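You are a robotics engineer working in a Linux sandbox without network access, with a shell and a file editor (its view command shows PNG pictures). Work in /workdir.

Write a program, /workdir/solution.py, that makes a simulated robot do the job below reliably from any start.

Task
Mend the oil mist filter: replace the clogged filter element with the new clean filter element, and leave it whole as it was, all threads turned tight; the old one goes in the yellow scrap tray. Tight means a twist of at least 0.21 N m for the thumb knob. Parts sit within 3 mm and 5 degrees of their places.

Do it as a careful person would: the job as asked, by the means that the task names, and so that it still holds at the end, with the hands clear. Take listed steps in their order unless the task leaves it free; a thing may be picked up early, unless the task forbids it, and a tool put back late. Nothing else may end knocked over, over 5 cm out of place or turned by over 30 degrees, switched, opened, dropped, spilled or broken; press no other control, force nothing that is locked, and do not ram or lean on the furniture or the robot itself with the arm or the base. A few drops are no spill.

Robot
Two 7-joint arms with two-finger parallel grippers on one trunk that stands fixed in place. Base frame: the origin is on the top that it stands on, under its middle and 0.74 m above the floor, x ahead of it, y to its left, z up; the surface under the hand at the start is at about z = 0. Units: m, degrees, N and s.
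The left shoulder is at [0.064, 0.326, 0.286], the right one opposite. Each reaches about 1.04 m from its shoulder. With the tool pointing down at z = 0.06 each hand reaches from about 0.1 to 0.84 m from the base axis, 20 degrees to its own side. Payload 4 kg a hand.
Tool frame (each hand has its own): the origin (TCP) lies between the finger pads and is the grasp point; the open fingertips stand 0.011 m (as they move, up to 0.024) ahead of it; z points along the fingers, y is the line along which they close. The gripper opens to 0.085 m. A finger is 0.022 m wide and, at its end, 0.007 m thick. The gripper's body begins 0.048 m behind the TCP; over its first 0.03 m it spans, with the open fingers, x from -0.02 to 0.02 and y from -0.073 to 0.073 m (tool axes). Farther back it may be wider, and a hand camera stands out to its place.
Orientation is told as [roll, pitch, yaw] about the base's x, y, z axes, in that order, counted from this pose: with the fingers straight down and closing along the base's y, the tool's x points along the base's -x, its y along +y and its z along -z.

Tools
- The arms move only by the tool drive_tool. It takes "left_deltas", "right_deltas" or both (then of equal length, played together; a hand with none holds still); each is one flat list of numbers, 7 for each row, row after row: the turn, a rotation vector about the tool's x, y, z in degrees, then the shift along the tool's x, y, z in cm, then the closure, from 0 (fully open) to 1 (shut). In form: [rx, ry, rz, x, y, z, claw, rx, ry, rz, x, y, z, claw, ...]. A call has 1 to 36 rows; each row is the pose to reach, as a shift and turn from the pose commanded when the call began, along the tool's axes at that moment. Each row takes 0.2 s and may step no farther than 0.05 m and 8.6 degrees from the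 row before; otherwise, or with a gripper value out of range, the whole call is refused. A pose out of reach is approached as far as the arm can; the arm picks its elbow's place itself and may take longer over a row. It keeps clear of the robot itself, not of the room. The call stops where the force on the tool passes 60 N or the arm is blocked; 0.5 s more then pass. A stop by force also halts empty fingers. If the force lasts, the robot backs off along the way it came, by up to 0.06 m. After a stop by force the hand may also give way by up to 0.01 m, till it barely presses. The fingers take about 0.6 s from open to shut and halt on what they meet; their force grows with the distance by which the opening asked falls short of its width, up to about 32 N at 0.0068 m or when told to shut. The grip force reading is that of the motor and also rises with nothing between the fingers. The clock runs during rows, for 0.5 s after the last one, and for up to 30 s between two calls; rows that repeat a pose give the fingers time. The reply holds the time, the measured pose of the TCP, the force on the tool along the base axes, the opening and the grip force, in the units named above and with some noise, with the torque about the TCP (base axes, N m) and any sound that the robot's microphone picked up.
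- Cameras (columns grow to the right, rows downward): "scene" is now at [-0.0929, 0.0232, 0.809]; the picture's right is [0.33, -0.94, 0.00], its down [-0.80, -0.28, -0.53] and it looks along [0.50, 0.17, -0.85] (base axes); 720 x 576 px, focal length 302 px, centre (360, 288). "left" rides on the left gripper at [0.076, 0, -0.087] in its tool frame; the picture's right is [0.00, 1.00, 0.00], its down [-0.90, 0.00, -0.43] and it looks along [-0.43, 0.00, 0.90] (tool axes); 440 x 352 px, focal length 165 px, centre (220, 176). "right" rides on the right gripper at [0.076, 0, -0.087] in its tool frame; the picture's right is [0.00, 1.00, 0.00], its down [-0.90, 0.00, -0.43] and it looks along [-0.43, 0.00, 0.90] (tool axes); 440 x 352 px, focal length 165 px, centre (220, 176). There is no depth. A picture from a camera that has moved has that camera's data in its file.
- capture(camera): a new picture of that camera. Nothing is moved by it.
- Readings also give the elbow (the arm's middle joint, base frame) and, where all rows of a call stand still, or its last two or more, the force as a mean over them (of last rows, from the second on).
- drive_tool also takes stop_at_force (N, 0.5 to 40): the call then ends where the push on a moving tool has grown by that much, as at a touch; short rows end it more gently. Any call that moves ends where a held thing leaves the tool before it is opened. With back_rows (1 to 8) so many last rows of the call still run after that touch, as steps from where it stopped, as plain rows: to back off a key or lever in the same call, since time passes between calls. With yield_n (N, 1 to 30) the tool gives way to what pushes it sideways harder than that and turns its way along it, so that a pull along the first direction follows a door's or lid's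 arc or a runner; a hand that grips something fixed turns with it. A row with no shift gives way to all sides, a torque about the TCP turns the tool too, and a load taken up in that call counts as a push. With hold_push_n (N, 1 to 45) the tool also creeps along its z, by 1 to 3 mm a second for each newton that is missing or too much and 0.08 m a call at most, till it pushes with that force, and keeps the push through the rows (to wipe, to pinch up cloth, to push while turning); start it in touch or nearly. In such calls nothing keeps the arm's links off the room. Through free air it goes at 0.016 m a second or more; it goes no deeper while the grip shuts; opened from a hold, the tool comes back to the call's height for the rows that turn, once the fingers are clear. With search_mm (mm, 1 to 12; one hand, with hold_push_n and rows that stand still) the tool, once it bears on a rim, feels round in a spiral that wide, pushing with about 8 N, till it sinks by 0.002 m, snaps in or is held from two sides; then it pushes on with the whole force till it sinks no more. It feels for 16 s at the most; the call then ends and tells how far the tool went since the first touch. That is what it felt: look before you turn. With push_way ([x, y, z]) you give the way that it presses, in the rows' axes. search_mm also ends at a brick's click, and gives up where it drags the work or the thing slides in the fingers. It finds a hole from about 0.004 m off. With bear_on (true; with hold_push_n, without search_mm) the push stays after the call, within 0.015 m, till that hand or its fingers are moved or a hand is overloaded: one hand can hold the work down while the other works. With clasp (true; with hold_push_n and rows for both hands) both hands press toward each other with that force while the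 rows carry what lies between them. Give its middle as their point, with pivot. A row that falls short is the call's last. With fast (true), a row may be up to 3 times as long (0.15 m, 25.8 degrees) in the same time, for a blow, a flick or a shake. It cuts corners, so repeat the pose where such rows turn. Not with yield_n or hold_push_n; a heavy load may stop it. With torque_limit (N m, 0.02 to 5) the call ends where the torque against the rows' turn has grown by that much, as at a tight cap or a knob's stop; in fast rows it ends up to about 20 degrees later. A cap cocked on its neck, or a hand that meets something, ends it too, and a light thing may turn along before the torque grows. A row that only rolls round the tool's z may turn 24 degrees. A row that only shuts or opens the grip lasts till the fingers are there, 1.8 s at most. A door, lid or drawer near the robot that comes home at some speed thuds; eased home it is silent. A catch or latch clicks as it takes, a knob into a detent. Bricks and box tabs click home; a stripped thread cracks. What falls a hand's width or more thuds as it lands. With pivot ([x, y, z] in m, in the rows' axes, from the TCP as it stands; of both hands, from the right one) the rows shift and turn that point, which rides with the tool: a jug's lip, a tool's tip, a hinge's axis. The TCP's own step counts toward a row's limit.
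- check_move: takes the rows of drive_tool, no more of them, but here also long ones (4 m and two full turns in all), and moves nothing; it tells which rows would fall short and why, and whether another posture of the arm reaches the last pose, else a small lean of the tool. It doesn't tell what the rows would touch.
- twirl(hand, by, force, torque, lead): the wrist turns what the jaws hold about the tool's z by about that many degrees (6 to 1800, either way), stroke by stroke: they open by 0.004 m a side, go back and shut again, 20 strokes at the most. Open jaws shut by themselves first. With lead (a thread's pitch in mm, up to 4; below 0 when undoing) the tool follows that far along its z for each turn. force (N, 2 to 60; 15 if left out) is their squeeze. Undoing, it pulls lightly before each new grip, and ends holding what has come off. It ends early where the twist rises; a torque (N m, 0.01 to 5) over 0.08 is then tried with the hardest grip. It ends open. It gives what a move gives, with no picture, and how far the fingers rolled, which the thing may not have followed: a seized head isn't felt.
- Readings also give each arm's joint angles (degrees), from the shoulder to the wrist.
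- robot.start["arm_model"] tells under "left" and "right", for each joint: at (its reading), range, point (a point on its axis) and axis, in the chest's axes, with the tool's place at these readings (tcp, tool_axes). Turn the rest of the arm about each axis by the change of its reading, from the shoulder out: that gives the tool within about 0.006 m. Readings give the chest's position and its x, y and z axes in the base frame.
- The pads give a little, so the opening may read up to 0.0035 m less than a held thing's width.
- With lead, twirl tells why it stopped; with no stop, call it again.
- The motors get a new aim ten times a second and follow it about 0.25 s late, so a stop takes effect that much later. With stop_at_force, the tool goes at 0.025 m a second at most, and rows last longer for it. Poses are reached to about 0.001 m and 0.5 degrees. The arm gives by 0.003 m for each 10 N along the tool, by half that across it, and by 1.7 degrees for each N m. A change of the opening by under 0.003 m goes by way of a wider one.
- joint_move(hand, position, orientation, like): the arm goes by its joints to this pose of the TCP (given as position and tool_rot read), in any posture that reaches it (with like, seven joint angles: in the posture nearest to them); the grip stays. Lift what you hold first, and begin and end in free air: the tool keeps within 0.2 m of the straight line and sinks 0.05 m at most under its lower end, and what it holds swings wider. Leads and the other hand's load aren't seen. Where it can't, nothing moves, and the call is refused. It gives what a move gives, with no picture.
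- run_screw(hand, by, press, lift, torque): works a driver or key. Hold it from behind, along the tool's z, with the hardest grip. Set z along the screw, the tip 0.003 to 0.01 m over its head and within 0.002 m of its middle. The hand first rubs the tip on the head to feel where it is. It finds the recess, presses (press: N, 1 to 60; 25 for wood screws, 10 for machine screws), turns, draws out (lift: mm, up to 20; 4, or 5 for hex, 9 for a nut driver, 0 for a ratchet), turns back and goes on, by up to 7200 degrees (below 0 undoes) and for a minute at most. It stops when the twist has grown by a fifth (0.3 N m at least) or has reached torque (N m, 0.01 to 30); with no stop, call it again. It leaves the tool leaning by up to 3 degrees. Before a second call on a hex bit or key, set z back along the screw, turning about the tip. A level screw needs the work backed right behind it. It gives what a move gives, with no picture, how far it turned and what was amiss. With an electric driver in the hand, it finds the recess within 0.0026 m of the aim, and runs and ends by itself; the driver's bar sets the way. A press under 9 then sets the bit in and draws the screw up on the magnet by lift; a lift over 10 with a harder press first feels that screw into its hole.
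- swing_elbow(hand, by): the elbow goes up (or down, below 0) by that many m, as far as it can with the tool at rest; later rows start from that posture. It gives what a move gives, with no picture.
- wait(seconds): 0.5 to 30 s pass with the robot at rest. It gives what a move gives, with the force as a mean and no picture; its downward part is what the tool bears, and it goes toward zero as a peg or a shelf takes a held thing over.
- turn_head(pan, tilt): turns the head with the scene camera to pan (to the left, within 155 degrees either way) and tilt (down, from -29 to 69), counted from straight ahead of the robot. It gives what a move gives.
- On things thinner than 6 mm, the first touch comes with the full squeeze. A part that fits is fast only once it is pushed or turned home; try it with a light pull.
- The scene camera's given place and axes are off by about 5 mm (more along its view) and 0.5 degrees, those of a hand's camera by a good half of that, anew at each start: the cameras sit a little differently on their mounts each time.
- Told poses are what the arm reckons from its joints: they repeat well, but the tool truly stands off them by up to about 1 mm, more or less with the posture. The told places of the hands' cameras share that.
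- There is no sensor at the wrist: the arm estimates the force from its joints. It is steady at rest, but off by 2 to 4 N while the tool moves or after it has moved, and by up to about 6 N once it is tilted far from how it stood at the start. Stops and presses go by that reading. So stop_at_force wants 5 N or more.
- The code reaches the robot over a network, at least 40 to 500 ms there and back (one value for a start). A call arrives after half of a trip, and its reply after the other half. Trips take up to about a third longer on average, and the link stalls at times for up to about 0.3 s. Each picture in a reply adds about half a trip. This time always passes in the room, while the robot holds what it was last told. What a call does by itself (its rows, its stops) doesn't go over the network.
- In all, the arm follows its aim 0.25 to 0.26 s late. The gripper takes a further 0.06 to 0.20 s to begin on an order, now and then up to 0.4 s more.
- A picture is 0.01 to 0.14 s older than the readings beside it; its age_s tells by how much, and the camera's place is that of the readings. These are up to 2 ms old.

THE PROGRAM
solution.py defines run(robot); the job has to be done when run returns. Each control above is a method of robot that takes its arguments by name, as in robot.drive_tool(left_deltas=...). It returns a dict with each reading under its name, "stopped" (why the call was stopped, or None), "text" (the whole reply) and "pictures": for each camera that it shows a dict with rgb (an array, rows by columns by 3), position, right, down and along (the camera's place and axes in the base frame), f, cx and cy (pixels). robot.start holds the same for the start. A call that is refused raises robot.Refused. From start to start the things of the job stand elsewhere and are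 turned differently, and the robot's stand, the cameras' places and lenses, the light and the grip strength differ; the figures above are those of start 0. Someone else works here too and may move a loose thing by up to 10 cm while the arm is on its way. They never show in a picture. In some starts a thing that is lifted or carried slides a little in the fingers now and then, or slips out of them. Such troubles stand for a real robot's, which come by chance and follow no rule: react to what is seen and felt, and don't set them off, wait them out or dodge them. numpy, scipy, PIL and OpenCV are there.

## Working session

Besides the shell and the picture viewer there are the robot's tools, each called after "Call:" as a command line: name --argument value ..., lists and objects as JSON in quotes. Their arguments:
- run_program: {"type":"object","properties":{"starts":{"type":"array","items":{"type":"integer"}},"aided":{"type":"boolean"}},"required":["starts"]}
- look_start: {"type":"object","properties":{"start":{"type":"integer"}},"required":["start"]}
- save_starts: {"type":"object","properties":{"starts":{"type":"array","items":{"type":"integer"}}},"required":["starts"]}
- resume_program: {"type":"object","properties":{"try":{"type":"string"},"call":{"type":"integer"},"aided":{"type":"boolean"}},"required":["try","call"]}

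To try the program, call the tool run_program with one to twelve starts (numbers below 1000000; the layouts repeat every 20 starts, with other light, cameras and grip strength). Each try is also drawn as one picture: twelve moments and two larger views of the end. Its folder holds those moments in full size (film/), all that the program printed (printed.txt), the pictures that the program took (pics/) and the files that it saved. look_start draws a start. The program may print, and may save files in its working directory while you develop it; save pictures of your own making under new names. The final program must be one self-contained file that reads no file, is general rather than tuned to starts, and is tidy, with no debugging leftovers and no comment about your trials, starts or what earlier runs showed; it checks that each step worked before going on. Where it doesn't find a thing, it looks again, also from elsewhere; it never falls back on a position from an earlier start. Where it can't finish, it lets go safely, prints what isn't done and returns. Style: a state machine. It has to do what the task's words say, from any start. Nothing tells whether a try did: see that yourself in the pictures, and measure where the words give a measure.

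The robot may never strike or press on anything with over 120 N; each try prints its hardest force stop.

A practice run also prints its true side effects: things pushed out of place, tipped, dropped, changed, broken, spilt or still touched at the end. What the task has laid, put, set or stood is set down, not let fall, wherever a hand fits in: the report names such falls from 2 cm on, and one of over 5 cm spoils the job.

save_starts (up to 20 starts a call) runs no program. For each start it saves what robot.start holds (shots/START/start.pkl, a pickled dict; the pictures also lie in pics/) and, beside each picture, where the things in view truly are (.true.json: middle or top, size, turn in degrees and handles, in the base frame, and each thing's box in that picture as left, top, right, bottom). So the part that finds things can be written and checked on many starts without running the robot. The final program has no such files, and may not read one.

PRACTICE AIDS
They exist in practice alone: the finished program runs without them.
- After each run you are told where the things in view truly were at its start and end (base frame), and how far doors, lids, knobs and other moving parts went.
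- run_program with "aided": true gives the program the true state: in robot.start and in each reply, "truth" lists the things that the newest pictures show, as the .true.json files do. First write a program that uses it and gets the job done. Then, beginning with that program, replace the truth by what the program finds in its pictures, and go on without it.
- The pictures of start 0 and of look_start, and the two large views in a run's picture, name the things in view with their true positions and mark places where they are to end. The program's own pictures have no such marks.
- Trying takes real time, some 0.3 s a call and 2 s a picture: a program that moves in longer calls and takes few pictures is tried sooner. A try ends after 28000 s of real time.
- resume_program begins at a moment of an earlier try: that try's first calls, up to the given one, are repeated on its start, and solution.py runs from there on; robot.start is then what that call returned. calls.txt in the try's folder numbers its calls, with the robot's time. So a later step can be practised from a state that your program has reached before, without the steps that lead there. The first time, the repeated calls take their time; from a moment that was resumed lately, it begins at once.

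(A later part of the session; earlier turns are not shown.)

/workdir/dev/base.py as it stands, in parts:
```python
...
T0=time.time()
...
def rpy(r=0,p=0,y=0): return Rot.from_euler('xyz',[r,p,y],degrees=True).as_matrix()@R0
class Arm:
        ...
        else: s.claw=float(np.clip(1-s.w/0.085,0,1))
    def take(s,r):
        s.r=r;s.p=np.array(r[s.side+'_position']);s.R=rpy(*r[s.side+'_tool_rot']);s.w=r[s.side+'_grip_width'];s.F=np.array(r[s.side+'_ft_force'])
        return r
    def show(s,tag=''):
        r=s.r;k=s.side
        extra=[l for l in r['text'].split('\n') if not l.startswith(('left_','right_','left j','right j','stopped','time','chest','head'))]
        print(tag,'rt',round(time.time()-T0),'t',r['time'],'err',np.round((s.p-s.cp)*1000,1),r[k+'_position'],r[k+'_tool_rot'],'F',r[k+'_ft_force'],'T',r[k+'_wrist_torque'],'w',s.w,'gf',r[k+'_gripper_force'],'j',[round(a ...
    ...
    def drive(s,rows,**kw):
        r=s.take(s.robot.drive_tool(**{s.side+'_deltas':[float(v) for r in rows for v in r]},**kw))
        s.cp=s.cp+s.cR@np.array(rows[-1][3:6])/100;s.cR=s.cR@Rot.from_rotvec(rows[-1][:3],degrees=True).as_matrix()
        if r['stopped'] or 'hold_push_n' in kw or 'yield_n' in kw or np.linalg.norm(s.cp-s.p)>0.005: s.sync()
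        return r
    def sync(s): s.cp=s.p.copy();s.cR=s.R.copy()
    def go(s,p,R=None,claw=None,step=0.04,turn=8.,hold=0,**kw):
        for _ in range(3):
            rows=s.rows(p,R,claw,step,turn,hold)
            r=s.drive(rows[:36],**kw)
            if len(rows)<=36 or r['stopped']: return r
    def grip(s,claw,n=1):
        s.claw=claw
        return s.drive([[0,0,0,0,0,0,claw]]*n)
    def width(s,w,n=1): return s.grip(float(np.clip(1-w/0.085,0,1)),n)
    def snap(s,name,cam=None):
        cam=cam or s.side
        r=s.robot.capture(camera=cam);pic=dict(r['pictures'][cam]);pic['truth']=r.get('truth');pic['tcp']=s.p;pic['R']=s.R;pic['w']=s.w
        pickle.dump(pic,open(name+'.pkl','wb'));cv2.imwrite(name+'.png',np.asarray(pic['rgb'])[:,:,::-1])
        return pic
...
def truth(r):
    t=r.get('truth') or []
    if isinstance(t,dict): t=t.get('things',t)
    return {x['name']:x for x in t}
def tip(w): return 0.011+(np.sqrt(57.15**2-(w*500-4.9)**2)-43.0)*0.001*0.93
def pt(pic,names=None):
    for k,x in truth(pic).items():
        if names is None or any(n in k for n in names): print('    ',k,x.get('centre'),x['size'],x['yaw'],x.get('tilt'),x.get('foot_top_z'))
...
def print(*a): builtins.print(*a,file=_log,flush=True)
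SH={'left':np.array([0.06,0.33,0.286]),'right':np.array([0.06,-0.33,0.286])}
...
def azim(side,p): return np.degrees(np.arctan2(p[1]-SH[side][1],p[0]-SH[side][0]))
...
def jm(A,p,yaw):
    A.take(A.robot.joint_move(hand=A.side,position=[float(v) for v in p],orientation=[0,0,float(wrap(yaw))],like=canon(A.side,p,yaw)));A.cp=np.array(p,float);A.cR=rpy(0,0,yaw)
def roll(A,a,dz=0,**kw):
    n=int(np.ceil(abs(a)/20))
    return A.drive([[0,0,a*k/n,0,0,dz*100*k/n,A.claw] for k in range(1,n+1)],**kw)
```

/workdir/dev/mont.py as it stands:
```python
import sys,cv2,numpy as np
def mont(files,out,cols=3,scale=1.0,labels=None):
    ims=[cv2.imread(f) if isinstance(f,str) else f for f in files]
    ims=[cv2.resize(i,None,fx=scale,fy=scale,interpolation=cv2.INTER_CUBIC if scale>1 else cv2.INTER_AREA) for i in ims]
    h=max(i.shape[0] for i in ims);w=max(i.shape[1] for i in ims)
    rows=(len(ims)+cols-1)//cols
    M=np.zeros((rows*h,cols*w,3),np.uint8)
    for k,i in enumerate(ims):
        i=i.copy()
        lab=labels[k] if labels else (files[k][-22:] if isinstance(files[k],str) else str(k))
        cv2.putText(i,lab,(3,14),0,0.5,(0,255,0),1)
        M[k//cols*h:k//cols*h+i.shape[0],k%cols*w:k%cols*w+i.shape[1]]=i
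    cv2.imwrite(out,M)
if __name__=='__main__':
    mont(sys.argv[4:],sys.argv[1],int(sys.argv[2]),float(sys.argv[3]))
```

Call:
run_program --starts '[9,13]' --aided true

```text
start 9: the program ran to its end; ended at 16 s after 12 calls; force stops 0; side effects: none; picture: runs/007_start9/film.png
truly, at the start (base frame, m): filter stand middle [0.206, 0.034, 0.073], turned -69.0 degrees; clean filter element middle [0.15, 0.24, 0.028], turned -142.0 degrees; filter housing middle [0.206, 0.034, 0.078], turned -69.0 degrees; vent hood middle [0.206, 0.034, 0.131], turned -69.0 degrees; thumb knob middle [0.206, 0.034, 0.146], turned -69.0 degrees; scrap tray top [0.213, -0.165, 0.004], turned -90.0 degrees; filter leaflet middle [0.521, 0.077, 0.133], turned -90.0 degrees; yellow scrap tray middle [0.213, -0.165, 0.015], turned -90.0 degrees; spares board middle [0.274, 0.393, 0.008], turned -117.0 degrees
truly, at the end (base frame, m): filter stand middle [0.206, 0.034, 0.073], turned -69.0 degrees; filter housing middle [0.206, 0.034, 0.078], turned -69.0 degrees; scrap tray top [0.213, -0.165, 0.004], turned -90.0 degrees; filter leaflet middle [0.521, 0.077, 0.133], turned -90.0 degrees; yellow scrap tray middle [0.213, -0.165, 0.015], turned -90.0 degrees; spares board middle [0.274, 0.393, 0.008], turned -117.0 degrees

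start 13: the program ran to its end; ended at 15 s after 12 calls; force stops 0; side effects: none; picture: runs/007_start13/film.png
truly, at the start (base frame, m): filter stand middle [0.371, 0.191, 0.073], turned -100.0 degrees; clean filter element middle [0.234, 0.323, 0.028], turned -13.0 degrees; filter housing middle [0.371, 0.191, 0.078], turned -100.0 degrees; charcoal disc middle [0.371, 0.191, 0.124], turned -100.0 degrees; vent hood middle [0.371, 0.191, 0.131], turned -100.0 degrees; thumb knob middle [0.371, 0.191, 0.146], turned -100.0 degrees; scrap tray top [0.343, -0.156, 0.004], turned -69.0 degrees; filter leaflet middle [0.604, 0.087, 0.133], turned -97.0 degrees; yellow scrap tray middle [0.343, -0.156, 0.015], turned -69.0 degrees; spares board middle [0.335, 0.42, 0.008], turned -94.0 degrees
truly, at the end (base frame, m): filter stand middle [0.371, 0.191, 0.073], turned -100.0 degrees; clean filter element middle [0.234, 0.323, 0.028], turned -13.0 degrees; filter housing middle [0.371, 0.191, 0.078], turned -100.0 degrees; vent hood middle [0.371, 0.191, 0.131], turned -100.0 degrees; thumb knob middle [0.371, 0.191, 0.146], turned -100.0 degrees; scrap tray top [0.343, -0.156, 0.004], turned -69.0 degrees; filter leaflet middle [0.604, 0.087, 0.133], turned -97.0 degrees; yellow scrap tray middle [0.343, -0.156, 0.015], turned -69.0 degrees; spares board middle [0.335, 0.42, 0.008], turned -94.0 degrees
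```

```bash
cd /workdir; python3 dev/mont.py v/a.png 4 0.66 runs/007_start9/h?.png runs/007_start13/h?.png
```

```text
(no output)
```

View /workdir/v/a.png

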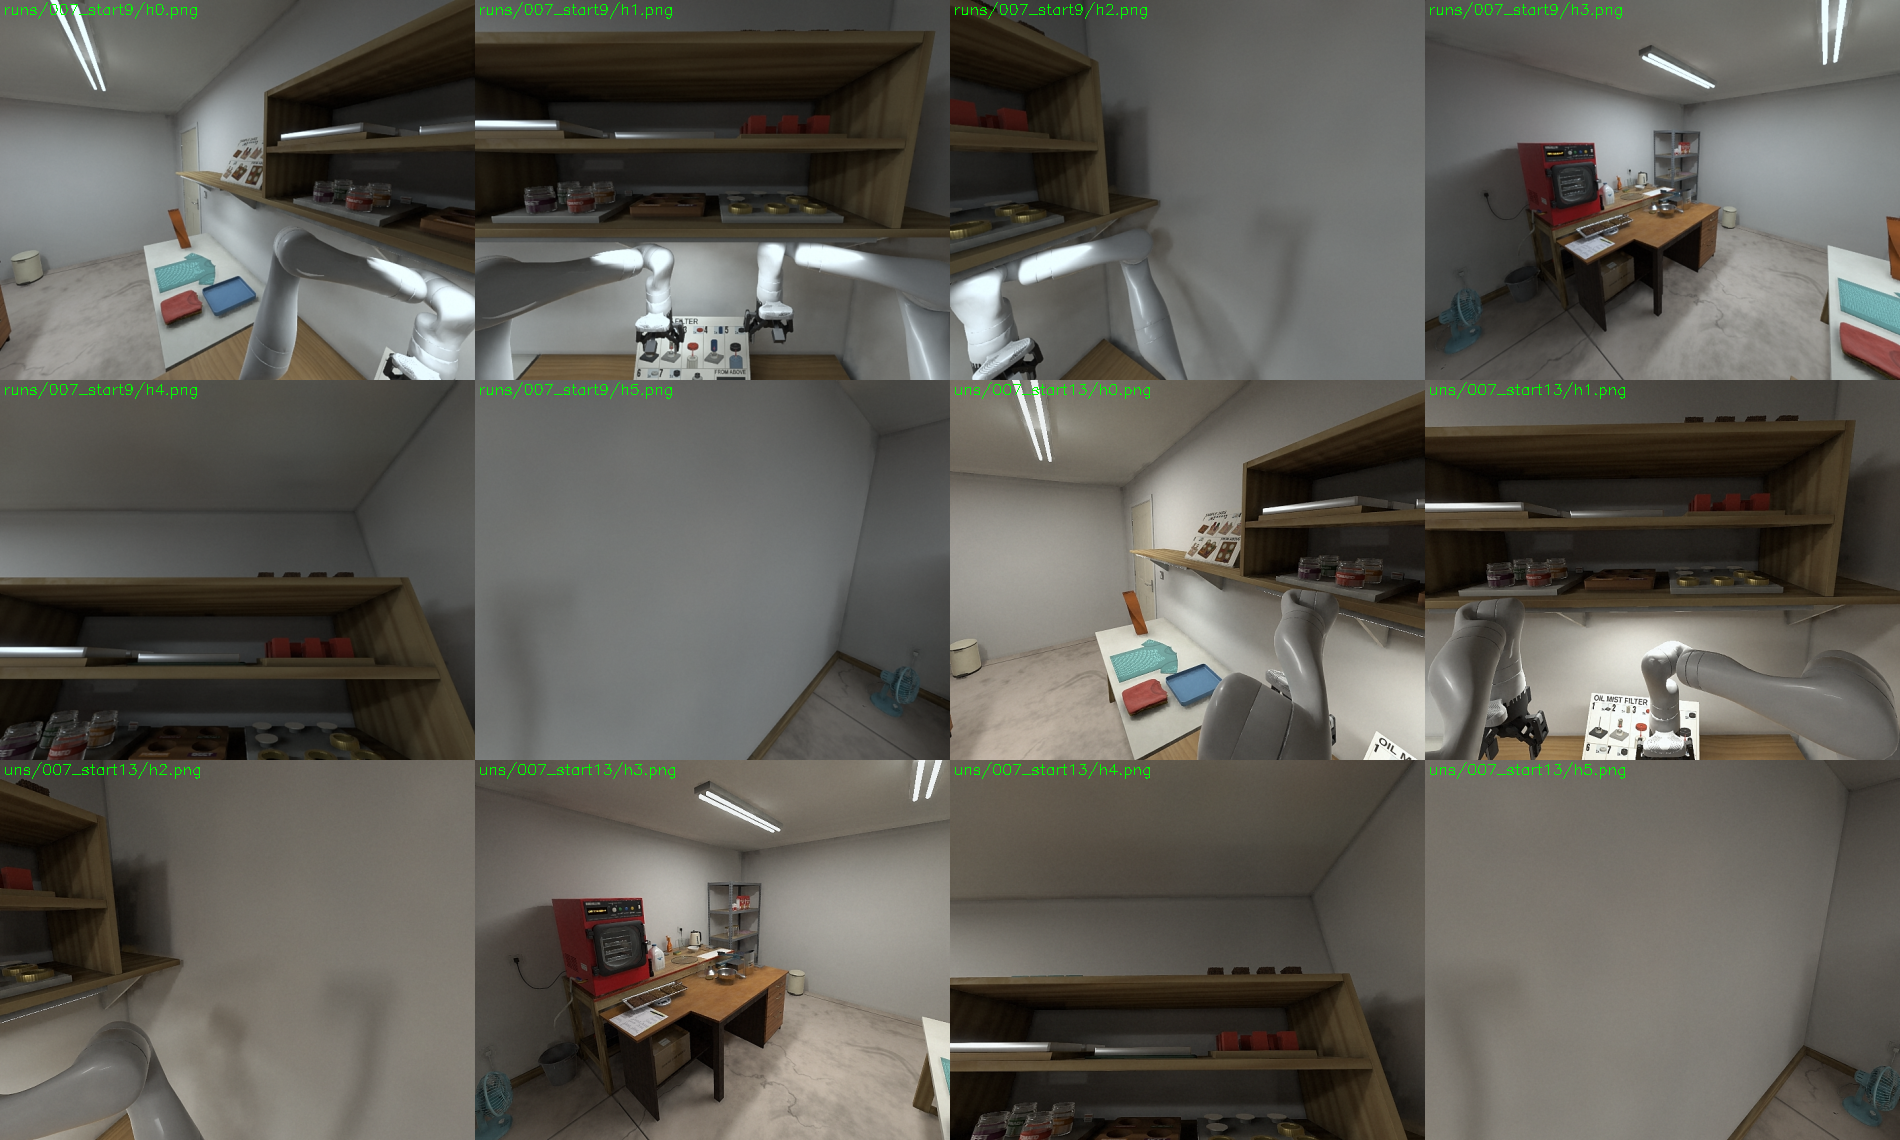

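```bash
cd /workdir; d=runs/006_start15; python3 - <<'E'
import sys;sys.path.insert(0,'dev')
from mont import mont
import cv2
d='runs/006_start15/'
import glob
print([f[len(d):] for f in sorted(glob.glob(d+'*.png'))])
n=['stack0','stack1','stack2','stack3','stack4','stack5','held_knob','held_hood','held_disc','held_housing','held_element','bare_side','parked_knob','parked_hood','parked_disc','parked_housing','parked_element','bare_top']
ims=[cv2.imread(d+k+'.png')[(20 if k=='bare_top' else 110):(20 if k=='bare_top' else 110)+190,140:300] for k in n]
mont(ims,'v/a.png',6,2.0,n)
E
grep undo $d/log.txt | grep -o 'j \[[^]]*\]' | head -3; grep wound $d/log.txt | grep -o 'j \[[^]]*\]'; grep -E 'undo|wound' runs/006_start1/log.txt | grep -o 'j \[[^]]*\]' | head -3
```

```text
['bare_side.png', 'bare_top.png', 'cal0.png', 'cal1.png', 'cal2.png', 'cal3.png', 'film.png', 'held_disc.png', 'held_element.png', 'held_hood.png', 'held_housing.png', 'held_knob.png', 'l0.png', 'low_disc.png', 'low_element.png', 'low_hood.png', 'low_housing.png', 'low_knob.png', 'parked_disc.png', 'parked_element.png', 'parked_hood.png', 'parked_housing.png', 'parked_knob.png', 'r0.png', 's0.png', 's1.png', 'stack0.png', 'stack1.png', 'stack2.png', 'stack3.png', 'stack4.png', 'stack5.png']
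j [22, 84, -116, 91, 84, 117, 175]
j [22, 84, -115, 91, 83, 117, 175]
j [22, 84, -115, 91, 83, 117, 175]
j [97, 49, 77, 91, -46, 80, -5]
j [-22, 2, -28, 112, 5, 66, -75]
j [35, 72, -97, 82, 72, 102, 134]
j [34, 64, -85, 82, 63, 92, 139]
```

View /workdir/v/a.png

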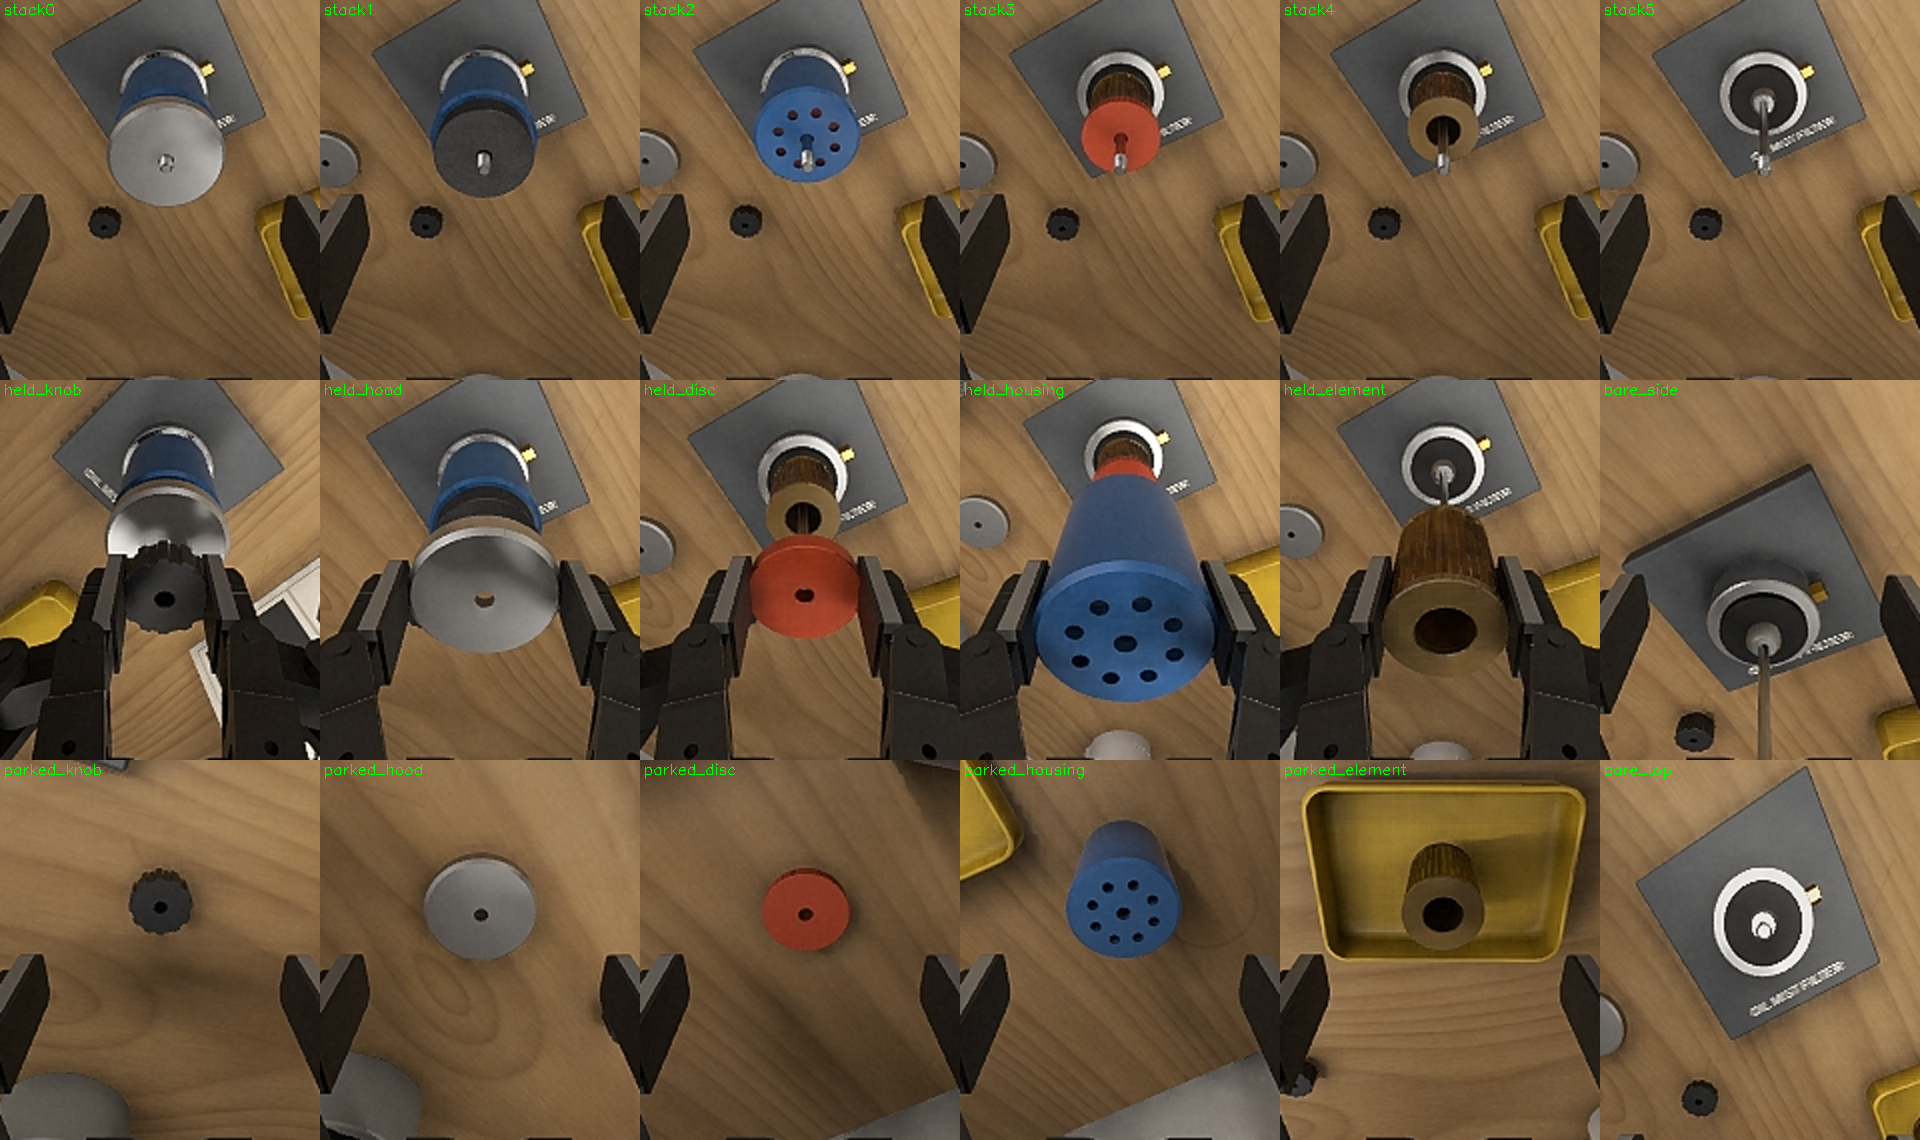

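```bash
cd /workdir; python3 - <<'E'
s=open('dev/base.py').read()
s=s.replace("    def take(s,r):\n","    def take(s,r):\n        s.calls=getattr(s,'calls',0)+1\n        if s.calls>500 or time.time()-T0>1500: raise SystemExit('watchdog')\n")
open('dev/base.py','w').write(s)
E
cat > dev/e6.py <<'E'
Z=np.array([0,0,1.])
def ori(h,t=0): return rpy(0,0,h-180)@Rot.from_euler('y',t,degrees=True).as_matrix()
SEAT={'thumb knob':(0.137,0.156,0.032),'vent hood':(0.126,0.137,0.058),'charcoal disc':(0.116,0.132,0.05),'filter housing':(0.04,0.116,0.058),'seal disc':(0.102,0.111,0.044),'clogged filter element':(0.046,0.102,0.042),'clean filter element':(0.046,0.102,0.042)}
def off(n):
    f,t,d=SEAT[n];return max(0.002,t-f-0.024)+tip(d)
class Lost(Exception): pass
def run(robot):
    L=Arm(robot,'left');A=Arm(robot,'right')
    try: job(robot,L,A)
    except Lost as e:
        builtins.print('LOST',e)
        for X in (A,L):
            X.take(robot.wait(seconds=1));X.go([X.p[0],X.p[1],0.24],claw=0);pt(X.snap('lost_'+X.side))
        A.go([0.38,-0.24,0.24],ori(16));pt(A.snap('lost_scene','scene'))
def job(robot,L,A):
    T=truth(robot.start);mode=int(round(robot.start['pictures']['scene']['f']*10))%2
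    c=np.array(T['filter stand']['centre']);c[2]=0
    A.go([A.p[0],A.p[1],0.26]);jm(A,[0.38,-0.24,0.24],16-180);A.show('park')
    u=(L.p-SH['left'])*[1,1,0];u/=np.linalg.norm(u);q=SH['left']+0.28*u;q[2]=0.26
    L.go(q);L.show('in');jm(L,[0.22,0.60,0.26],59-180);L.show('park')
    robot.turn_head(pan=10,tilt=64);A.snap('s0','scene');L.snap('l0');A.snap('r0')
    h=azim('right',c);R=ori(h)
    A.go(c+0.24*Z,R);A.show('over');A.snap('cal0');A.go(c+0.18*Z);A.snap('cal1')
    roll(A,-125);A.snap('cal2');roll(A,250);pic=A.snap('cal3');A.show('wound')
    c=np.array(truth(pic)['filter stand']['centre']);c[2]=0
    A.go(c+0.163*Z,claw=0.45,step=0.02)
    for k in range(12):
        A.grip(1);roll(A,-250,-250/360*0.001)
        if k in(0,7):A.show('undo')
        if k>=7:
            p=A.cp.copy();A.go(p+0.003*Z,hold=2);A.show(f'pull {k}')
            if A.F[2]>-4: break
            A.go(p)
        A.width(0.042);roll(A,250)
    tray=np.array(T['yellow scrap tray']['centre']);leaf=np.array(T['filter leaflet']['centre']);el=np.array(T['clean filter element']['centre'])
    G=np.array([[x,y,0] for x in np.arange(0.13,0.62,0.01) for y in np.arange(-0.30,0.25,0.01)])
    d=lambda q:np.linalg.norm((G-q)[:,:2],axis=1)
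    ok=(d(c)>0.15)&(d(tray)>0.14)&(d(el)>0.12)&(d(SH['right'])>0.29)&(d(SH['right'])<0.62)&((G[:,0]<leaf[0]-0.2)|(G[:,1]<leaf[1]-0.32))
    spots={};cnt=[0]
    def spot():
        nonlocal ok
        if not ok.any(): raise Lost('no room')
        s=G[ok][np.argmin(d(c)[ok])];ok&=d(s)>0.095;return s
    def check(X,name,tag):
        cnt[0]+=1
        pic=X.snap(f'{cnt[0]:02d}_{tag}_'+name.split()[0]);x=truth(pic).get(name)
        if x: print('    ',tag,name,x['centre'],'yaw',x['yaw'],'tilt',x['tilt'],'in tool',np.round(X.R.T@(np.array(x['centre'])-X.p)*1000,1))
        if tag in('held','low','aim') and X.w<SEAT[name][2]-0.006: raise Lost(name+' '+tag)
        if not x: raise Lost('unseen '+name)
        return x
    def mv(X,*a,tag='',**k):
        X.go(*a,**k)
        if X.r['stopped'] or tag or 'sound' in X.r['text'] or 'reach' in X.r['text']: X.show(tag)
    def setdown(X,name,s,Rs,o):
        mv(X,[s[0],s[1],X.cp[2]],Rs,step=0.03)
        if X.w>0.02 and not X.r['stopped']: mv(X,s+(o+0.01)*Z,step=0.02)
        check(X,name,'low')
        X.go(s+(o-0.004)*Z,step=0.002,stop_at_force=5)
        X.width(min(0.085,SEAT[name][2]+0.02));X.go(s+(SEAT[name][1]-SEAT[name][0]+0.06)*Z,claw=0);check(X,name,'parked');spots[name]=s
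        X.go([s[0],s[1],0.19])
    def pick(X,name,t=0):
        f,tp,dia=SEAT[name];s=spots[name];Rs=ori(azim(X.side,s),t)
        X.go([s[0],s[1],0.19],Rs,claw=0);check(X,name,'high')
        for _ in range(3):
            X.go(s+(tp-f+0.05)*Z);x=check(X,name,'hover');s0=s;s=np.array(x['centre']);s[2]=x['foot_top_z'][0]
            if np.linalg.norm(s-s0)<0.01: break
            builtins.print('MOVED',name,s0,s)
        mv(X,s+off(name)*Z,claw=max(0,1-(dia+0.02)/0.085),step=0.02);X.grip(1)
        mv(X,[s[0],s[1],0.157+off(name)],step=0.02);check(X,name,'held')
    names=list(SEAT)
    for name in names[:6]:
        f,tp,dia=SEAT[name]
        if name!='thumb knob':
            A.go(c+0.19*Z,R);x=check(A,name,'stack');c=np.array(x['centre'])*[1,1,0] if np.linalg.norm((np.array(x['centre'])-c)[:2])>0.002 else c
            mv(A,c+(f+off(name))*Z,claw=max(0,1-(dia+0.02)/0.085),step=0.02);A.grip(1)
        mv(A,c+(0.157+off(name))*Z,step=0.01);check(A,name,'held')
        if 'clogged' in name:
            s=np.array(truth(robot.capture(camera='scene')).get('scrap tray',T['scrap tray'])['top']);az=azim('right',s)
            Rs=ori(az+(T['scrap tray']['yaw']+90-az+90)%180-90)
        else: s=spot();Rs=ori(azim('right',s))
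        setdown(A,name,s,Rs,off(name))
    A.go(c+0.19*Z,R);A.snap('bare');A.go([0.38,-0.24,0.24],ori(16));pic=A.snap('s1','scene')
    name=names[6];x=truth(pic).get(name,T[name]);s=np.array(x['centre']);s[2]=x['foot_top_z'][0];spots[name]=s
    if np.linalg.norm((s-SH['right'])[:2])>0.66:
        s2=spot();t=0 if min(np.linalg.norm((v-SH['left'])[:2]) for v in (s,s2))>0.27 else -20
        if np.linalg.norm((s2-SH['left'])[:2])>0.6:
            s2=np.array([0.42,0.45,0]);direct=True
        else: direct=False
        pick(L,name,t);L.show('left has')
        if not direct: setdown(L,name,s2,ori(azim('left',s2),t),off(name));L.go([0.36,0.33,0.24],ori(0));L.go([0.22,0.60,0.26],ori(59));L.show('left home')
    else: direct=False
    for name in [names[6]]+names[4::-1]:
        f,tp,dia=SEAT[name];X=A;Rx=R
        if direct and 'clean' in name: X=L;Rx=ori(azim('left',c),t)
        else: pick(A,name)
        mv(X,c+(0.157+off(name))*Z,Rx,step=0.03);x=check(X,name,'aim')
        q=c-(np.array(x['centre'])-X.p)*[1,1,0];o=off(name)
        end=0.137 if 'knob' in name else f
        X.go(q+(0.15+o)*Z);mv(X,q+(end+o-0.003)*Z,step=0.004,stop_at_force=5,tag='put '+name)
        for _ in range(2):
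            if X.p[2]-o>(0.1435 if 'knob' in name else end+0.0015):
                X.drive([[0,0,0,0,0,0,1]]*3,hold_push_n=8,search_mm=3);X.show('search')
                mv(X,[X.p[0],X.p[1],end+o-0.003],step=0.004,stop_at_force=5,tag='put2')
        check(X,name,'in')
        if 'knob' in name: break
        X.width(dia+0.02);X.go(c+0.19*Z,claw=0);check(X,name,'seated')
        if X is L: L.go([0.36,0.33,0.24],ori(0));L.go([0.22,0.60,0.26],ori(59));L.show('left home')
    roll(A,125,0.0015);A.show('start');check(A,name,'thread')
    p=A.cp.copy();A.go(p+0.004*Z,hold=2);A.show('pull');A.go(p+0.001*Z)
    for k in range(11 if mode else 7):
        A.width(0.042);roll(A,-250);A.grip(1);roll(A,250,250/360*0.001,torque_limit=0.3);A.show(f'do {k}');x=check(A,name,'thread')
        if A.r['stopped'] and k>5: break
    if not mode:
        A.width(0.042);roll(A,-200)
        for _ in range(2):
            A.take(robot.twirl(hand='right',by=720,lead=1.0,force=20,torque=0.3));A.sync();A.show('twirl')
            if A.r['stopped']: break
    A.take(robot.wait(seconds=1));A.show('loaded');A.width(0.045);A.take(robot.wait(seconds=1));A.show('free');pt(A.snap('tight'),['knob','stand','hood'])
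    roll(A,-60);A.grip(1);A.take(robot.wait(seconds=0.6));A.show('probe')
    for k in range(8):
        roll(A,1.5);A.take(robot.wait(seconds=0.6));A.show('probe')
    A.width(0.045);A.take(robot.wait(seconds=1));A.show('free')
    A.go(c+0.19*Z,claw=0);pt(A.snap('end'),['knob','stand','hood']);A.go([0.38,-0.24,0.24],ori(16));A.snap('s2','scene')
E
cat dev/base.py dev/e6.py > solution.py; python3 -m py_compile solution.py
```

```text
(no output)
```

Call:
run_program --starts '[0,2,3,4,7,8,10,11,12,13,16,18]' --aided true

```text
start 0: the program ran to its end; ended at 198 s after 106 calls; force stops 0; side effects: none; picture: runs/008_start0/film.png
truly, at the start (base frame, m): filter stand middle [0.258, 0.086, 0.073], turned -46.0 degrees; clean filter element middle [0.408, 0.378, 0.028], turned -168.0 degrees; filter housing middle [0.258, 0.086, 0.078], turned -46.0 degrees; charcoal disc middle [0.258, 0.086, 0.124], turned -46.0 degrees; vent hood middle [0.258, 0.086, 0.131], turned -46.0 degrees; thumb knob middle [0.258, 0.086, 0.146], turned -46.0 degrees; scrap tray top [0.361, -0.146, 0.004], turned -103.0 degrees; yellow scrap tray middle [0.361, -0.146, 0.015], turned -103.0 degrees; filter leaflet middle [0.594, 0.138, 0.133], turned -96.0 degrees; spares board middle [0.309, 0.406, 0.008], turned -56.0 degrees
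truly, at the end (base frame, m): filter stand middle [0.258, 0.086, 0.073], turned -46.0 degrees; clean filter element middle [0.408, 0.378, 0.028], turned -168.0 degrees; filter housing middle [0.263, 0.083, 0.109], turned -41.0 degrees; charcoal disc middle [0.22, -0.06, 0.008], turned -51.0 degrees; vent hood middle [0.19, 0.22, 0.006], turned -34.0 degrees; thumb knob middle [0.3, 0.23, 0.01], turned -80.0 degrees; clogged filter element middle [0.257, 0.086, 0.074], turned -46.0 degrees; scrap tray top [0.361, -0.146, 0.004], turned -103.0 degrees; yellow scrap tray middle [0.361, -0.146, 0.015], turned -103.0 degrees; spares board middle [0.309, 0.406, 0.008], turned -56.0 degrees
LOST filter housing held

start 2: the program ran to its end; ended at 479 s after 314 calls; force stops 0; side effects: none; picture: runs/008_start2/film.png
truly, at the start (base frame, m): filter stand middle [0.194, 0.116, 0.073], turned -62.0 degrees; clean filter element middle [0.299, 0.448, 0.043], turned -43.0 degrees; filter housing middle [0.194, 0.116, 0.078], turned -62.0 degrees; charcoal disc middle [0.194, 0.116, 0.124], turned -62.0 degrees; vent hood middle [0.194, 0.116, 0.131], turned -62.0 degrees; thumb knob middle [0.194, 0.116, 0.146], turned -62.0 degrees; scrap tray top [0.342, -0.137, 0.004], turned -101.0 degrees; yellow scrap tray middle [0.342, -0.137, 0.015], turned -101.0 degrees; filter leaflet middle [0.582, 0.078, 0.133], turned -90.0 degrees; spares board middle [0.339, 0.399, 0.008], turned -102.0 degrees
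truly, at the end (base frame, m): filter stand middle [0.194, 0.116, 0.073], turned -62.0 degrees; clean filter element middle [0.194, 0.116, 0.074], turned -127.0 degrees; filter housing middle [0.193, 0.116, 0.078], turned -67.0 degrees; vent hood middle [0.193, 0.116, 0.131], turned -61.0 degrees; thumb knob middle [0.194, 0.116, 0.146], turned -119.0 degrees; clogged filter element middle [0.342, -0.136, 0.032], turned -146.0 degrees; scrap tray top [0.342, -0.137, 0.004], turned -101.0 degrees; yellow scrap tray middle [0.342, -0.137, 0.015], turned -101.0 degrees; spares board middle [0.339, 0.399, 0.008], turned -102.0 degrees; filter leaflet middle [0.582, 0.078, 0.133], turned -90.0 degrees

start 3: the program ran to its end; ended at 159 s after 72 calls; force stops 1, the hardest at 68 N; side effects: none; picture: runs/008_start3/film.png
truly, at the start (base frame, m): filter stand middle [0.239, 0.078, 0.073], turned -30.0 degrees; clean filter element middle [0.256, 0.322, 0.028], turned 55.0 degrees; filter housing middle [0.239, 0.078, 0.078], turned -30.0 degrees; vent hood middle [0.239, 0.078, 0.131], turned -30.0 degrees; thumb knob middle [0.239, 0.078, 0.146], turned -30.0 degrees; scrap tray top [0.205, -0.149, 0.004], turned -99.0 degrees; filter leaflet middle [0.503, 0.195, 0.133], turned -83.0 degrees; yellow scrap tray middle [0.205, -0.149, 0.015], turned -99.0 degrees; spares board middle [0.231, 0.453, 0.008], turned -74.0 degrees
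truly, at the end (base frame, m): filter stand middle [0.177, 0.219, 0.073], turned -127.0 degrees; clean filter element middle [0.256, 0.322, 0.028], turned 55.0 degrees; filter housing middle [0.177, 0.22, 0.078], turned -127.0 degrees; charcoal disc middle [0.177, 0.219, 0.124], turned -126.0 degrees; vent hood middle [0.177, 0.219, 0.131], turned -126.0 degrees; thumb knob middle [0.177, 0.219, 0.152], turned 48.0 degrees; scrap tray top [0.205, -0.149, 0.004], turned -99.0 degrees; spares board middle [0.231, 0.453, 0.008], turned -74.0 degrees; yellow scrap tray middle [0.205, -0.149, 0.015], turned -99.0 degrees
LOST vent hood held

start 4: the program ran to its end; ended at 144 s after 72 calls; force stops 2, the hardest at 73 N; side effects: none; picture: runs/008_start4/film.png
truly, at the start (base frame, m): filter stand middle [0.306, 0.116, 0.073], turned -87.0 degrees; clean filter element middle [0.214, 0.401, 0.028], turned -70.0 degrees; filter housing middle [0.306, 0.116, 0.078], turned -87.0 degrees; charcoal disc middle [0.306, 0.116, 0.124], turned -87.0 degrees; vent hood middle [0.306, 0.116, 0.131], turned -87.0 degrees; thumb knob middle [0.306, 0.116, 0.146], turned -87.0 degrees; scrap tray top [0.361, -0.086, 0.004], turned -114.0 degrees; filter leaflet middle [0.599, 0.212, 0.133], turned -93.0 degrees; yellow scrap tray middle [0.361, -0.086, 0.015], turned -114.0 degrees; spares board middle [0.302, 0.478, 0.008], turned -94.0 degrees
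truly, at the end (base frame, m): filter stand middle [0.176, 0.173, 0.073], turned -153.0 degrees; clean filter element middle [0.214, 0.401, 0.028], turned -70.0 degrees; filter housing middle [0.176, 0.173, 0.078], turned -153.0 degrees; charcoal disc middle [0.176, 0.173, 0.124], turned -153.0 degrees; vent hood middle [0.175, 0.173, 0.131], turned -166.0 degrees; thumb knob middle [0.176, 0.173, 0.152], turned 29.0 degrees; scrap tray top [0.361, -0.086, 0.004], turned -114.0 degrees; spares board middle [0.302, 0.478, 0.008], turned -94.0 degrees; yellow scrap tray middle [0.361, -0.086, 0.015], turned -114.0 degrees
LOST vent hood held

start 7: the program ran to its end; ended at 529 s after 309 calls; force stops 0; side effects: none; picture: runs/008_start7/film.png
truly, at the start (base frame, m): filter stand middle [0.238, 0.161, 0.073], turned -82.0 degrees; clean filter element middle [0.271, 0.387, 0.043], turned 150.0 degrees; filter housing middle [0.238, 0.161, 0.078], turned -82.0 degrees; vent hood middle [0.238, 0.161, 0.131], turned -82.0 degrees; thumb knob middle [0.238, 0.161, 0.146], turned -82.0 degrees; scrap tray top [0.289, -0.177, 0.004], turned -52.0 degrees; filter leaflet middle [0.543, 0.117, 0.133], turned -84.0 degrees; yellow scrap tray middle [0.289, -0.177, 0.015], turned -52.0 degrees; spares board middle [0.301, 0.357, 0.008], turned -79.0 degrees
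truly, at the end (base frame, m): filter stand middle [0.239, 0.161, 0.073], turned -82.0 degrees; clean filter element middle [0.238, 0.161, 0.074], turned 92.0 degrees; filter housing middle [0.239, 0.161, 0.078], turned -79.0 degrees; vent hood middle [0.238, 0.16, 0.131], turned -82.0 degrees; thumb knob middle [0.239, 0.161, 0.146], turned -161.0 degrees; clogged filter element middle [0.289, -0.178, 0.032], turned -119.0 degrees; scrap tray top [0.289, -0.177, 0.004], turned -52.0 degrees; yellow scrap tray middle [0.289, -0.177, 0.015], turned -52.0 degrees; spares board middle [0.301, 0.357, 0.008], turned -79.0 degrees; filter leaflet middle [0.543, 0.117, 0.133], turned -84.0 degrees

start 8: the program ran to its end; ended at 547 s after 309 calls; force stops 0; side effects: none; picture: runs/008_start8/film.png
truly, at the start (base frame, m): filter stand middle [0.236, 0.19, 0.073], turned -136.0 degrees; clean filter element middle [0.349, 0.458, 0.028], turned 95.0 degrees; filter housing middle [0.236, 0.19, 0.078], turned -136.0 degrees; charcoal disc middle [0.236, 0.19, 0.124], turned -136.0 degrees; vent hood middle [0.236, 0.19, 0.131], turned -136.0 degrees; thumb knob middle [0.236, 0.19, 0.146], turned -136.0 degrees; scrap tray top [0.322, -0.154, 0.004], turned -72.0 degrees; filter leaflet middle [0.603, 0.133, 0.133], turned -85.0 degrees; yellow scrap tray middle [0.322, -0.154, 0.015], turned -72.0 degrees; spares board middle [0.296, 0.383, 0.008], turned -64.0 degrees
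truly, at the end (base frame, m): filter stand middle [0.236, 0.19, 0.073], turned -136.0 degrees; clean filter element middle [0.237, 0.19, 0.074], turned 33.0 degrees; seal disc middle [0.236, 0.191, 0.107], turned -132.0 degrees; filter housing middle [0.236, 0.19, 0.078], turned -136.0 degrees; charcoal disc middle [0.236, 0.19, 0.124], turned -136.0 degrees; vent hood middle [0.237, 0.19, 0.131], turned -136.0 degrees; thumb knob middle [0.236, 0.19, 0.146], turned 160.0 degrees; clogged filter element middle [0.322, -0.155, 0.032], turned 171.0 degrees; scrap tray top [0.322, -0.154, 0.004], turned -72.0 degrees; yellow scrap tray middle [0.322, -0.154, 0.015], turned -72.0 degrees; spares board middle [0.296, 0.383, 0.008], turned -64.0 degrees
MOVED seal disc [ 0.16 -0.02  0.  ] [ 0.149 -0.069  0.   ]

start 10: the program ran to its end; ended at 560 s after 325 calls; force stops 0; side effects: none; picture: runs/008_start10/film.png
truly, at the start (base frame, m): filter stand middle [0.227, 0.23, 0.073], turned -47.0 degrees; clean filter element middle [0.355, 0.472, 0.043], turned -118.0 degrees; filter housing middle [0.227, 0.23, 0.078], turned -47.0 degrees; charcoal disc middle [0.227, 0.23, 0.124], turned -47.0 degrees; vent hood middle [0.227, 0.23, 0.131], turned -47.0 degrees; thumb knob middle [0.227, 0.23, 0.146], turned -47.0 degrees; scrap tray top [0.309, -0.14, 0.004], turned -100.0 degrees; filter leaflet middle [0.602, 0.152, 0.133], turned -98.0 degrees; yellow scrap tray middle [0.309, -0.14, 0.015], turned -100.0 degrees; spares board middle [0.325, 0.45, 0.008], turned -77.0 degrees
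truly, at the end (base frame, m): filter stand middle [0.227, 0.23, 0.073], turned -47.0 degrees; clean filter element middle [0.228, 0.231, 0.074], turned -155.0 degrees; filter housing middle [0.227, 0.23, 0.078], turned -47.0 degrees; charcoal disc middle [0.227, 0.23, 0.124], turned -46.0 degrees; vent hood middle [0.227, 0.23, 0.131], turned -48.0 degrees; thumb knob middle [0.227, 0.23, 0.146], turned -134.0 degrees; clogged filter element middle [0.31, -0.14, 0.032], turned -131.0 degrees; scrap tray top [0.309, -0.14, 0.004], turned -100.0 degrees; yellow scrap tray middle [0.309, -0.14, 0.015], turned -100.0 degrees; spares board middle [0.325, 0.45, 0.008], turned -77.0 degrees

start 11: the program ran to its end; ended at 349 s after 207 calls; force stops 0; side effects: none; picture: runs/008_start11/film.png
truly, at the start (base frame, m): filter stand middle [0.274, 0.145, 0.073], turned -39.0 degrees; clean filter element middle [0.42, 0.417, 0.028], turned -80.0 degrees; filter housing middle [0.274, 0.145, 0.078], turned -39.0 degrees; vent hood middle [0.274, 0.145, 0.131], turned -39.0 degrees; thumb knob middle [0.274, 0.145, 0.146], turned -39.0 degrees; scrap tray top [0.339, -0.158, 0.004], turned -71.0 degrees; yellow scrap tray middle [0.339, -0.158, 0.015], turned -71.0 degrees; filter leaflet middle [0.592, 0.146, 0.133], turned -98.0 degrees; spares board middle [0.302, 0.413, 0.008], turned -108.0 degrees
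truly, at the end (base frame, m): filter stand middle [0.274, 0.145, 0.073], turned -39.0 degrees; filter housing middle [0.274, 0.145, 0.078], turned -39.0 degrees; charcoal disc middle [0.15, 0.232, 0.008], turned -18.0 degrees; vent hood middle [0.15, 0.061, 0.006], turned -27.0 degrees; thumb knob middle [0.34, 0.009, 0.01], turned -106.0 degrees; clogged filter element middle [0.338, -0.159, 0.032], turned -86.0 degrees; scrap tray top [0.339, -0.158, 0.004], turned -71.0 degrees; yellow scrap tray middle [0.339, -0.158, 0.015], turned -71.0 degrees; spares board middle [0.302, 0.413, 0.008], turned -108.0 degrees
LOST charcoal disc held

start 12: the program ran to its end; ended at 156 s after 75 calls; force stops 3, the hardest at 81 N; side effects: none; picture: runs/008_start12/film.png
truly, at the start (base frame, m): filter stand middle [0.212, 0.084, 0.073], turned -75.0 degrees; clean filter element middle [0.269, 0.48, 0.028], turned 170.0 degrees; filter housing middle [0.212, 0.084, 0.078], turned -75.0 degrees; vent hood middle [0.212, 0.084, 0.131], turned -75.0 degrees; thumb knob middle [0.212, 0.084, 0.146], turned -75.0 degrees; scrap tray top [0.278, -0.143, 0.004], turned -94.0 degrees; filter leaflet middle [0.575, 0.114, 0.133], turned -89.0 degrees; yellow scrap tray middle [0.278, -0.143, 0.015], turned -94.0 degrees; spares board middle [0.248, 0.362, 0.008], turned -84.0 degrees
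truly, at the end (base frame, m): filter stand middle [0.315, 0.196, 0.073], turned -180.0 degrees; clean filter element middle [0.269, 0.48, 0.028], turned 170.0 degrees; filter housing middle [0.315, 0.197, 0.078], turned -180.0 degrees; vent hood middle [0.315, 0.197, 0.131], turned -160.0 degrees; thumb knob middle [0.315, 0.196, 0.152], turned 8.0 degrees; scrap tray top [0.278, -0.143, 0.004], turned -94.0 degrees; yellow scrap tray middle [0.278, -0.143, 0.015], turned -94.0 degrees; spares board middle [0.248, 0.362, 0.008], turned -84.0 degrees; filter leaflet middle [0.575, 0.114, 0.133], turned -89.0 degrees
LOST vent hood low

start 13: the program ran to its end; ended at 276 s after 173 calls; force stops 0; side effects: none; picture: runs/008_start13/film.png
truly, at the start (base frame, m): filter stand middle [0.371, 0.191, 0.073], turned -100.0 degrees; clean filter element middle [0.234, 0.323, 0.028], turned -13.0 degrees; filter housing middle [0.371, 0.191, 0.078], turned -100.0 degrees; charcoal disc middle [0.371, 0.191, 0.124], turned -100.0 degrees; vent hood middle [0.371, 0.191, 0.131], turned -100.0 degrees; thumb knob middle [0.371, 0.191, 0.146], turned -100.0 degrees; scrap tray top [0.343, -0.156, 0.004], turned -69.0 degrees; filter leaflet middle [0.604, 0.087, 0.133], turned -97.0 degrees; yellow scrap tray middle [0.343, -0.156, 0.015], turned -69.0 degrees; spares board middle [0.335, 0.42, 0.008], turned -94.0 degrees
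truly, at the end (base frame, m): filter stand middle [0.371, 0.191, 0.073], turned -100.0 degrees; clean filter element middle [0.131, 0.23, 0.028], turned -69.0 degrees; seal disc middle [0.29, -0.02, 0.005], turned -105.0 degrees; filter housing middle [0.17, 0.099, 0.038], turned -84.0 degrees; charcoal disc middle [0.219, 0.19, 0.008], turned -87.0 degrees; vent hood middle [0.37, 0.04, 0.006], turned -110.0 degrees; thumb knob middle [0.27, 0.08, 0.01], turned -138.0 degrees; clogged filter element middle [0.343, -0.156, 0.032], turned -139.0 degrees; scrap tray top [0.343, -0.156, 0.004], turned -69.0 degrees; yellow scrap tray middle [0.343, -0.156, 0.015], turned -69.0 degrees; spares board middle [0.335, 0.42, 0.008], turned -94.0 degrees; filter leaflet middle [0.604, 0.087, 0.133], turned -97.0 degrees
LOST clean filter element held

start 16: the program ran to its end; ended at 612 s after 309 calls; force stops 0; side effects: none; picture: runs/008_start16/film.png
truly, at the start (base frame, m): filter stand middle [0.244, 0.15, 0.073], turned -144.0 degrees; clean filter element middle [0.389, 0.388, 0.028], turned 95.0 degrees; filter housing middle [0.244, 0.15, 0.078], turned -144.0 degrees; vent hood middle [0.244, 0.15, 0.131], turned -144.0 degrees; thumb knob middle [0.244, 0.15, 0.146], turned -144.0 degrees; scrap tray top [0.348, -0.09, 0.004], turned -114.0 degrees; yellow scrap tray middle [0.348, -0.09, 0.015], turned -114.0 degrees; spares board middle [0.331, 0.512, 0.008], turned -84.0 degrees; filter leaflet middle [0.617, 0.189, 0.133], turned -88.0 degrees
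truly, at the end (base frame, m): filter stand middle [0.244, 0.15, 0.073], turned -144.0 degrees; clean filter element middle [0.244, 0.15, 0.074], turned 40.0 degrees; filter housing middle [0.244, 0.149, 0.078], turned -145.0 degrees; vent hood middle [0.243, 0.15, 0.131], turned -77.0 degrees; thumb knob middle [0.244, 0.15, 0.146], turned 159.0 degrees; clogged filter element middle [0.348, -0.091, 0.032], turned 123.0 degrees; scrap tray top [0.348, -0.09, 0.004], turned -114.0 degrees; yellow scrap tray middle [0.348, -0.09, 0.015], turned -114.0 degrees; spares board middle [0.331, 0.512, 0.008], turned -84.0 degrees

start 18: the program ran to its end; ended at 624 s after 323 calls; force stops 0; side effects: none; picture: runs/008_start18/film.png
truly, at the start (base frame, m): filter stand middle [0.36, 0.225, 0.073], turned -52.0 degrees; clean filter element middle [0.388, 0.391, 0.043], turned -115.0 degrees; filter housing middle [0.36, 0.225, 0.078], turned -52.0 degrees; charcoal disc middle [0.36, 0.225, 0.124], turned -52.0 degrees; vent hood middle [0.36, 0.225, 0.131], turned -52.0 degrees; thumb knob middle [0.36, 0.225, 0.146], turned -52.0 degrees; scrap tray top [0.309, -0.087, 0.004], turned -101.0 degrees; spares board middle [0.365, 0.429, 0.008], turned -71.0 degrees; filter leaflet middle [0.589, 0.178, 0.133], turned -93.0 degrees; yellow scrap tray middle [0.309, -0.087, 0.015], turned -101.0 degrees
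truly, at the end (base frame, m): filter stand middle [0.36, 0.225, 0.073], turned -52.0 degrees; clean filter element middle [0.361, 0.225, 0.074], turned 139.0 degrees; seal disc middle [0.36, 0.226, 0.107], turned -51.0 degrees; filter housing middle [0.36, 0.226, 0.078], turned -52.0 degrees; charcoal disc middle [0.36, 0.225, 0.124], turned -52.0 degrees; vent hood middle [0.36, 0.226, 0.131], turned -51.0 degrees; thumb knob middle [0.36, 0.225, 0.146], turned -124.0 degrees; clogged filter element middle [0.309, -0.088, 0.032], turned -124.0 degrees; scrap tray top [0.309, -0.087, 0.004], turned -101.0 degrees; yellow scrap tray middle [0.309, -0.087, 0.015], turned -101.0 degrees; spares board middle [0.365, 0.429, 0.008], turned -71.0 degrees
```

```bash
cd /workdir; for d in runs/008*; do echo -n "$d "; grep ' rt ' $d/log.txt | tail -1 | cut -c1-40; done
```

```text
runs/008_start0  rt 252 t 188.7 err [0. 0. 0.] [0.2582, 
runs/008_start10 free rt 726 t 554.6 err [-0.4  0.1 -0.3]
runs/008_start11  rt 402 t 333.4 err [0. 0. 0.] [0.1499, 
runs/008_start12  rt 248 t 145.4 err [0. 0. 0.] [0.319, 0
runs/008_start13  rt 306 t 264.0 err [0. 0. 0.] [0.1269, 
runs/008_start16 free rt 825 t 606.4 err [-0.4 -0.5  0. ]
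runs/008_start18 free rt 755 t 617.7 err [ 0.1 -0.4  0.2]
runs/008_start2 free rt 597 t 472.4 err [-0.4  0.6  0.1]
runs/008_start3  rt 226 t 146.3 err [0. 0. 0.] [0.1796, 
runs/008_start4  rt 181 t 117.4 err [0. 0. 0.] [0.178, 0
runs/008_start7 free rt 681 t 524.5 err [-0.2  0.1 -0.2]
runs/008_start8 free rt 669 t 541.9 err [ 0.7  0.4 -0.3]
```

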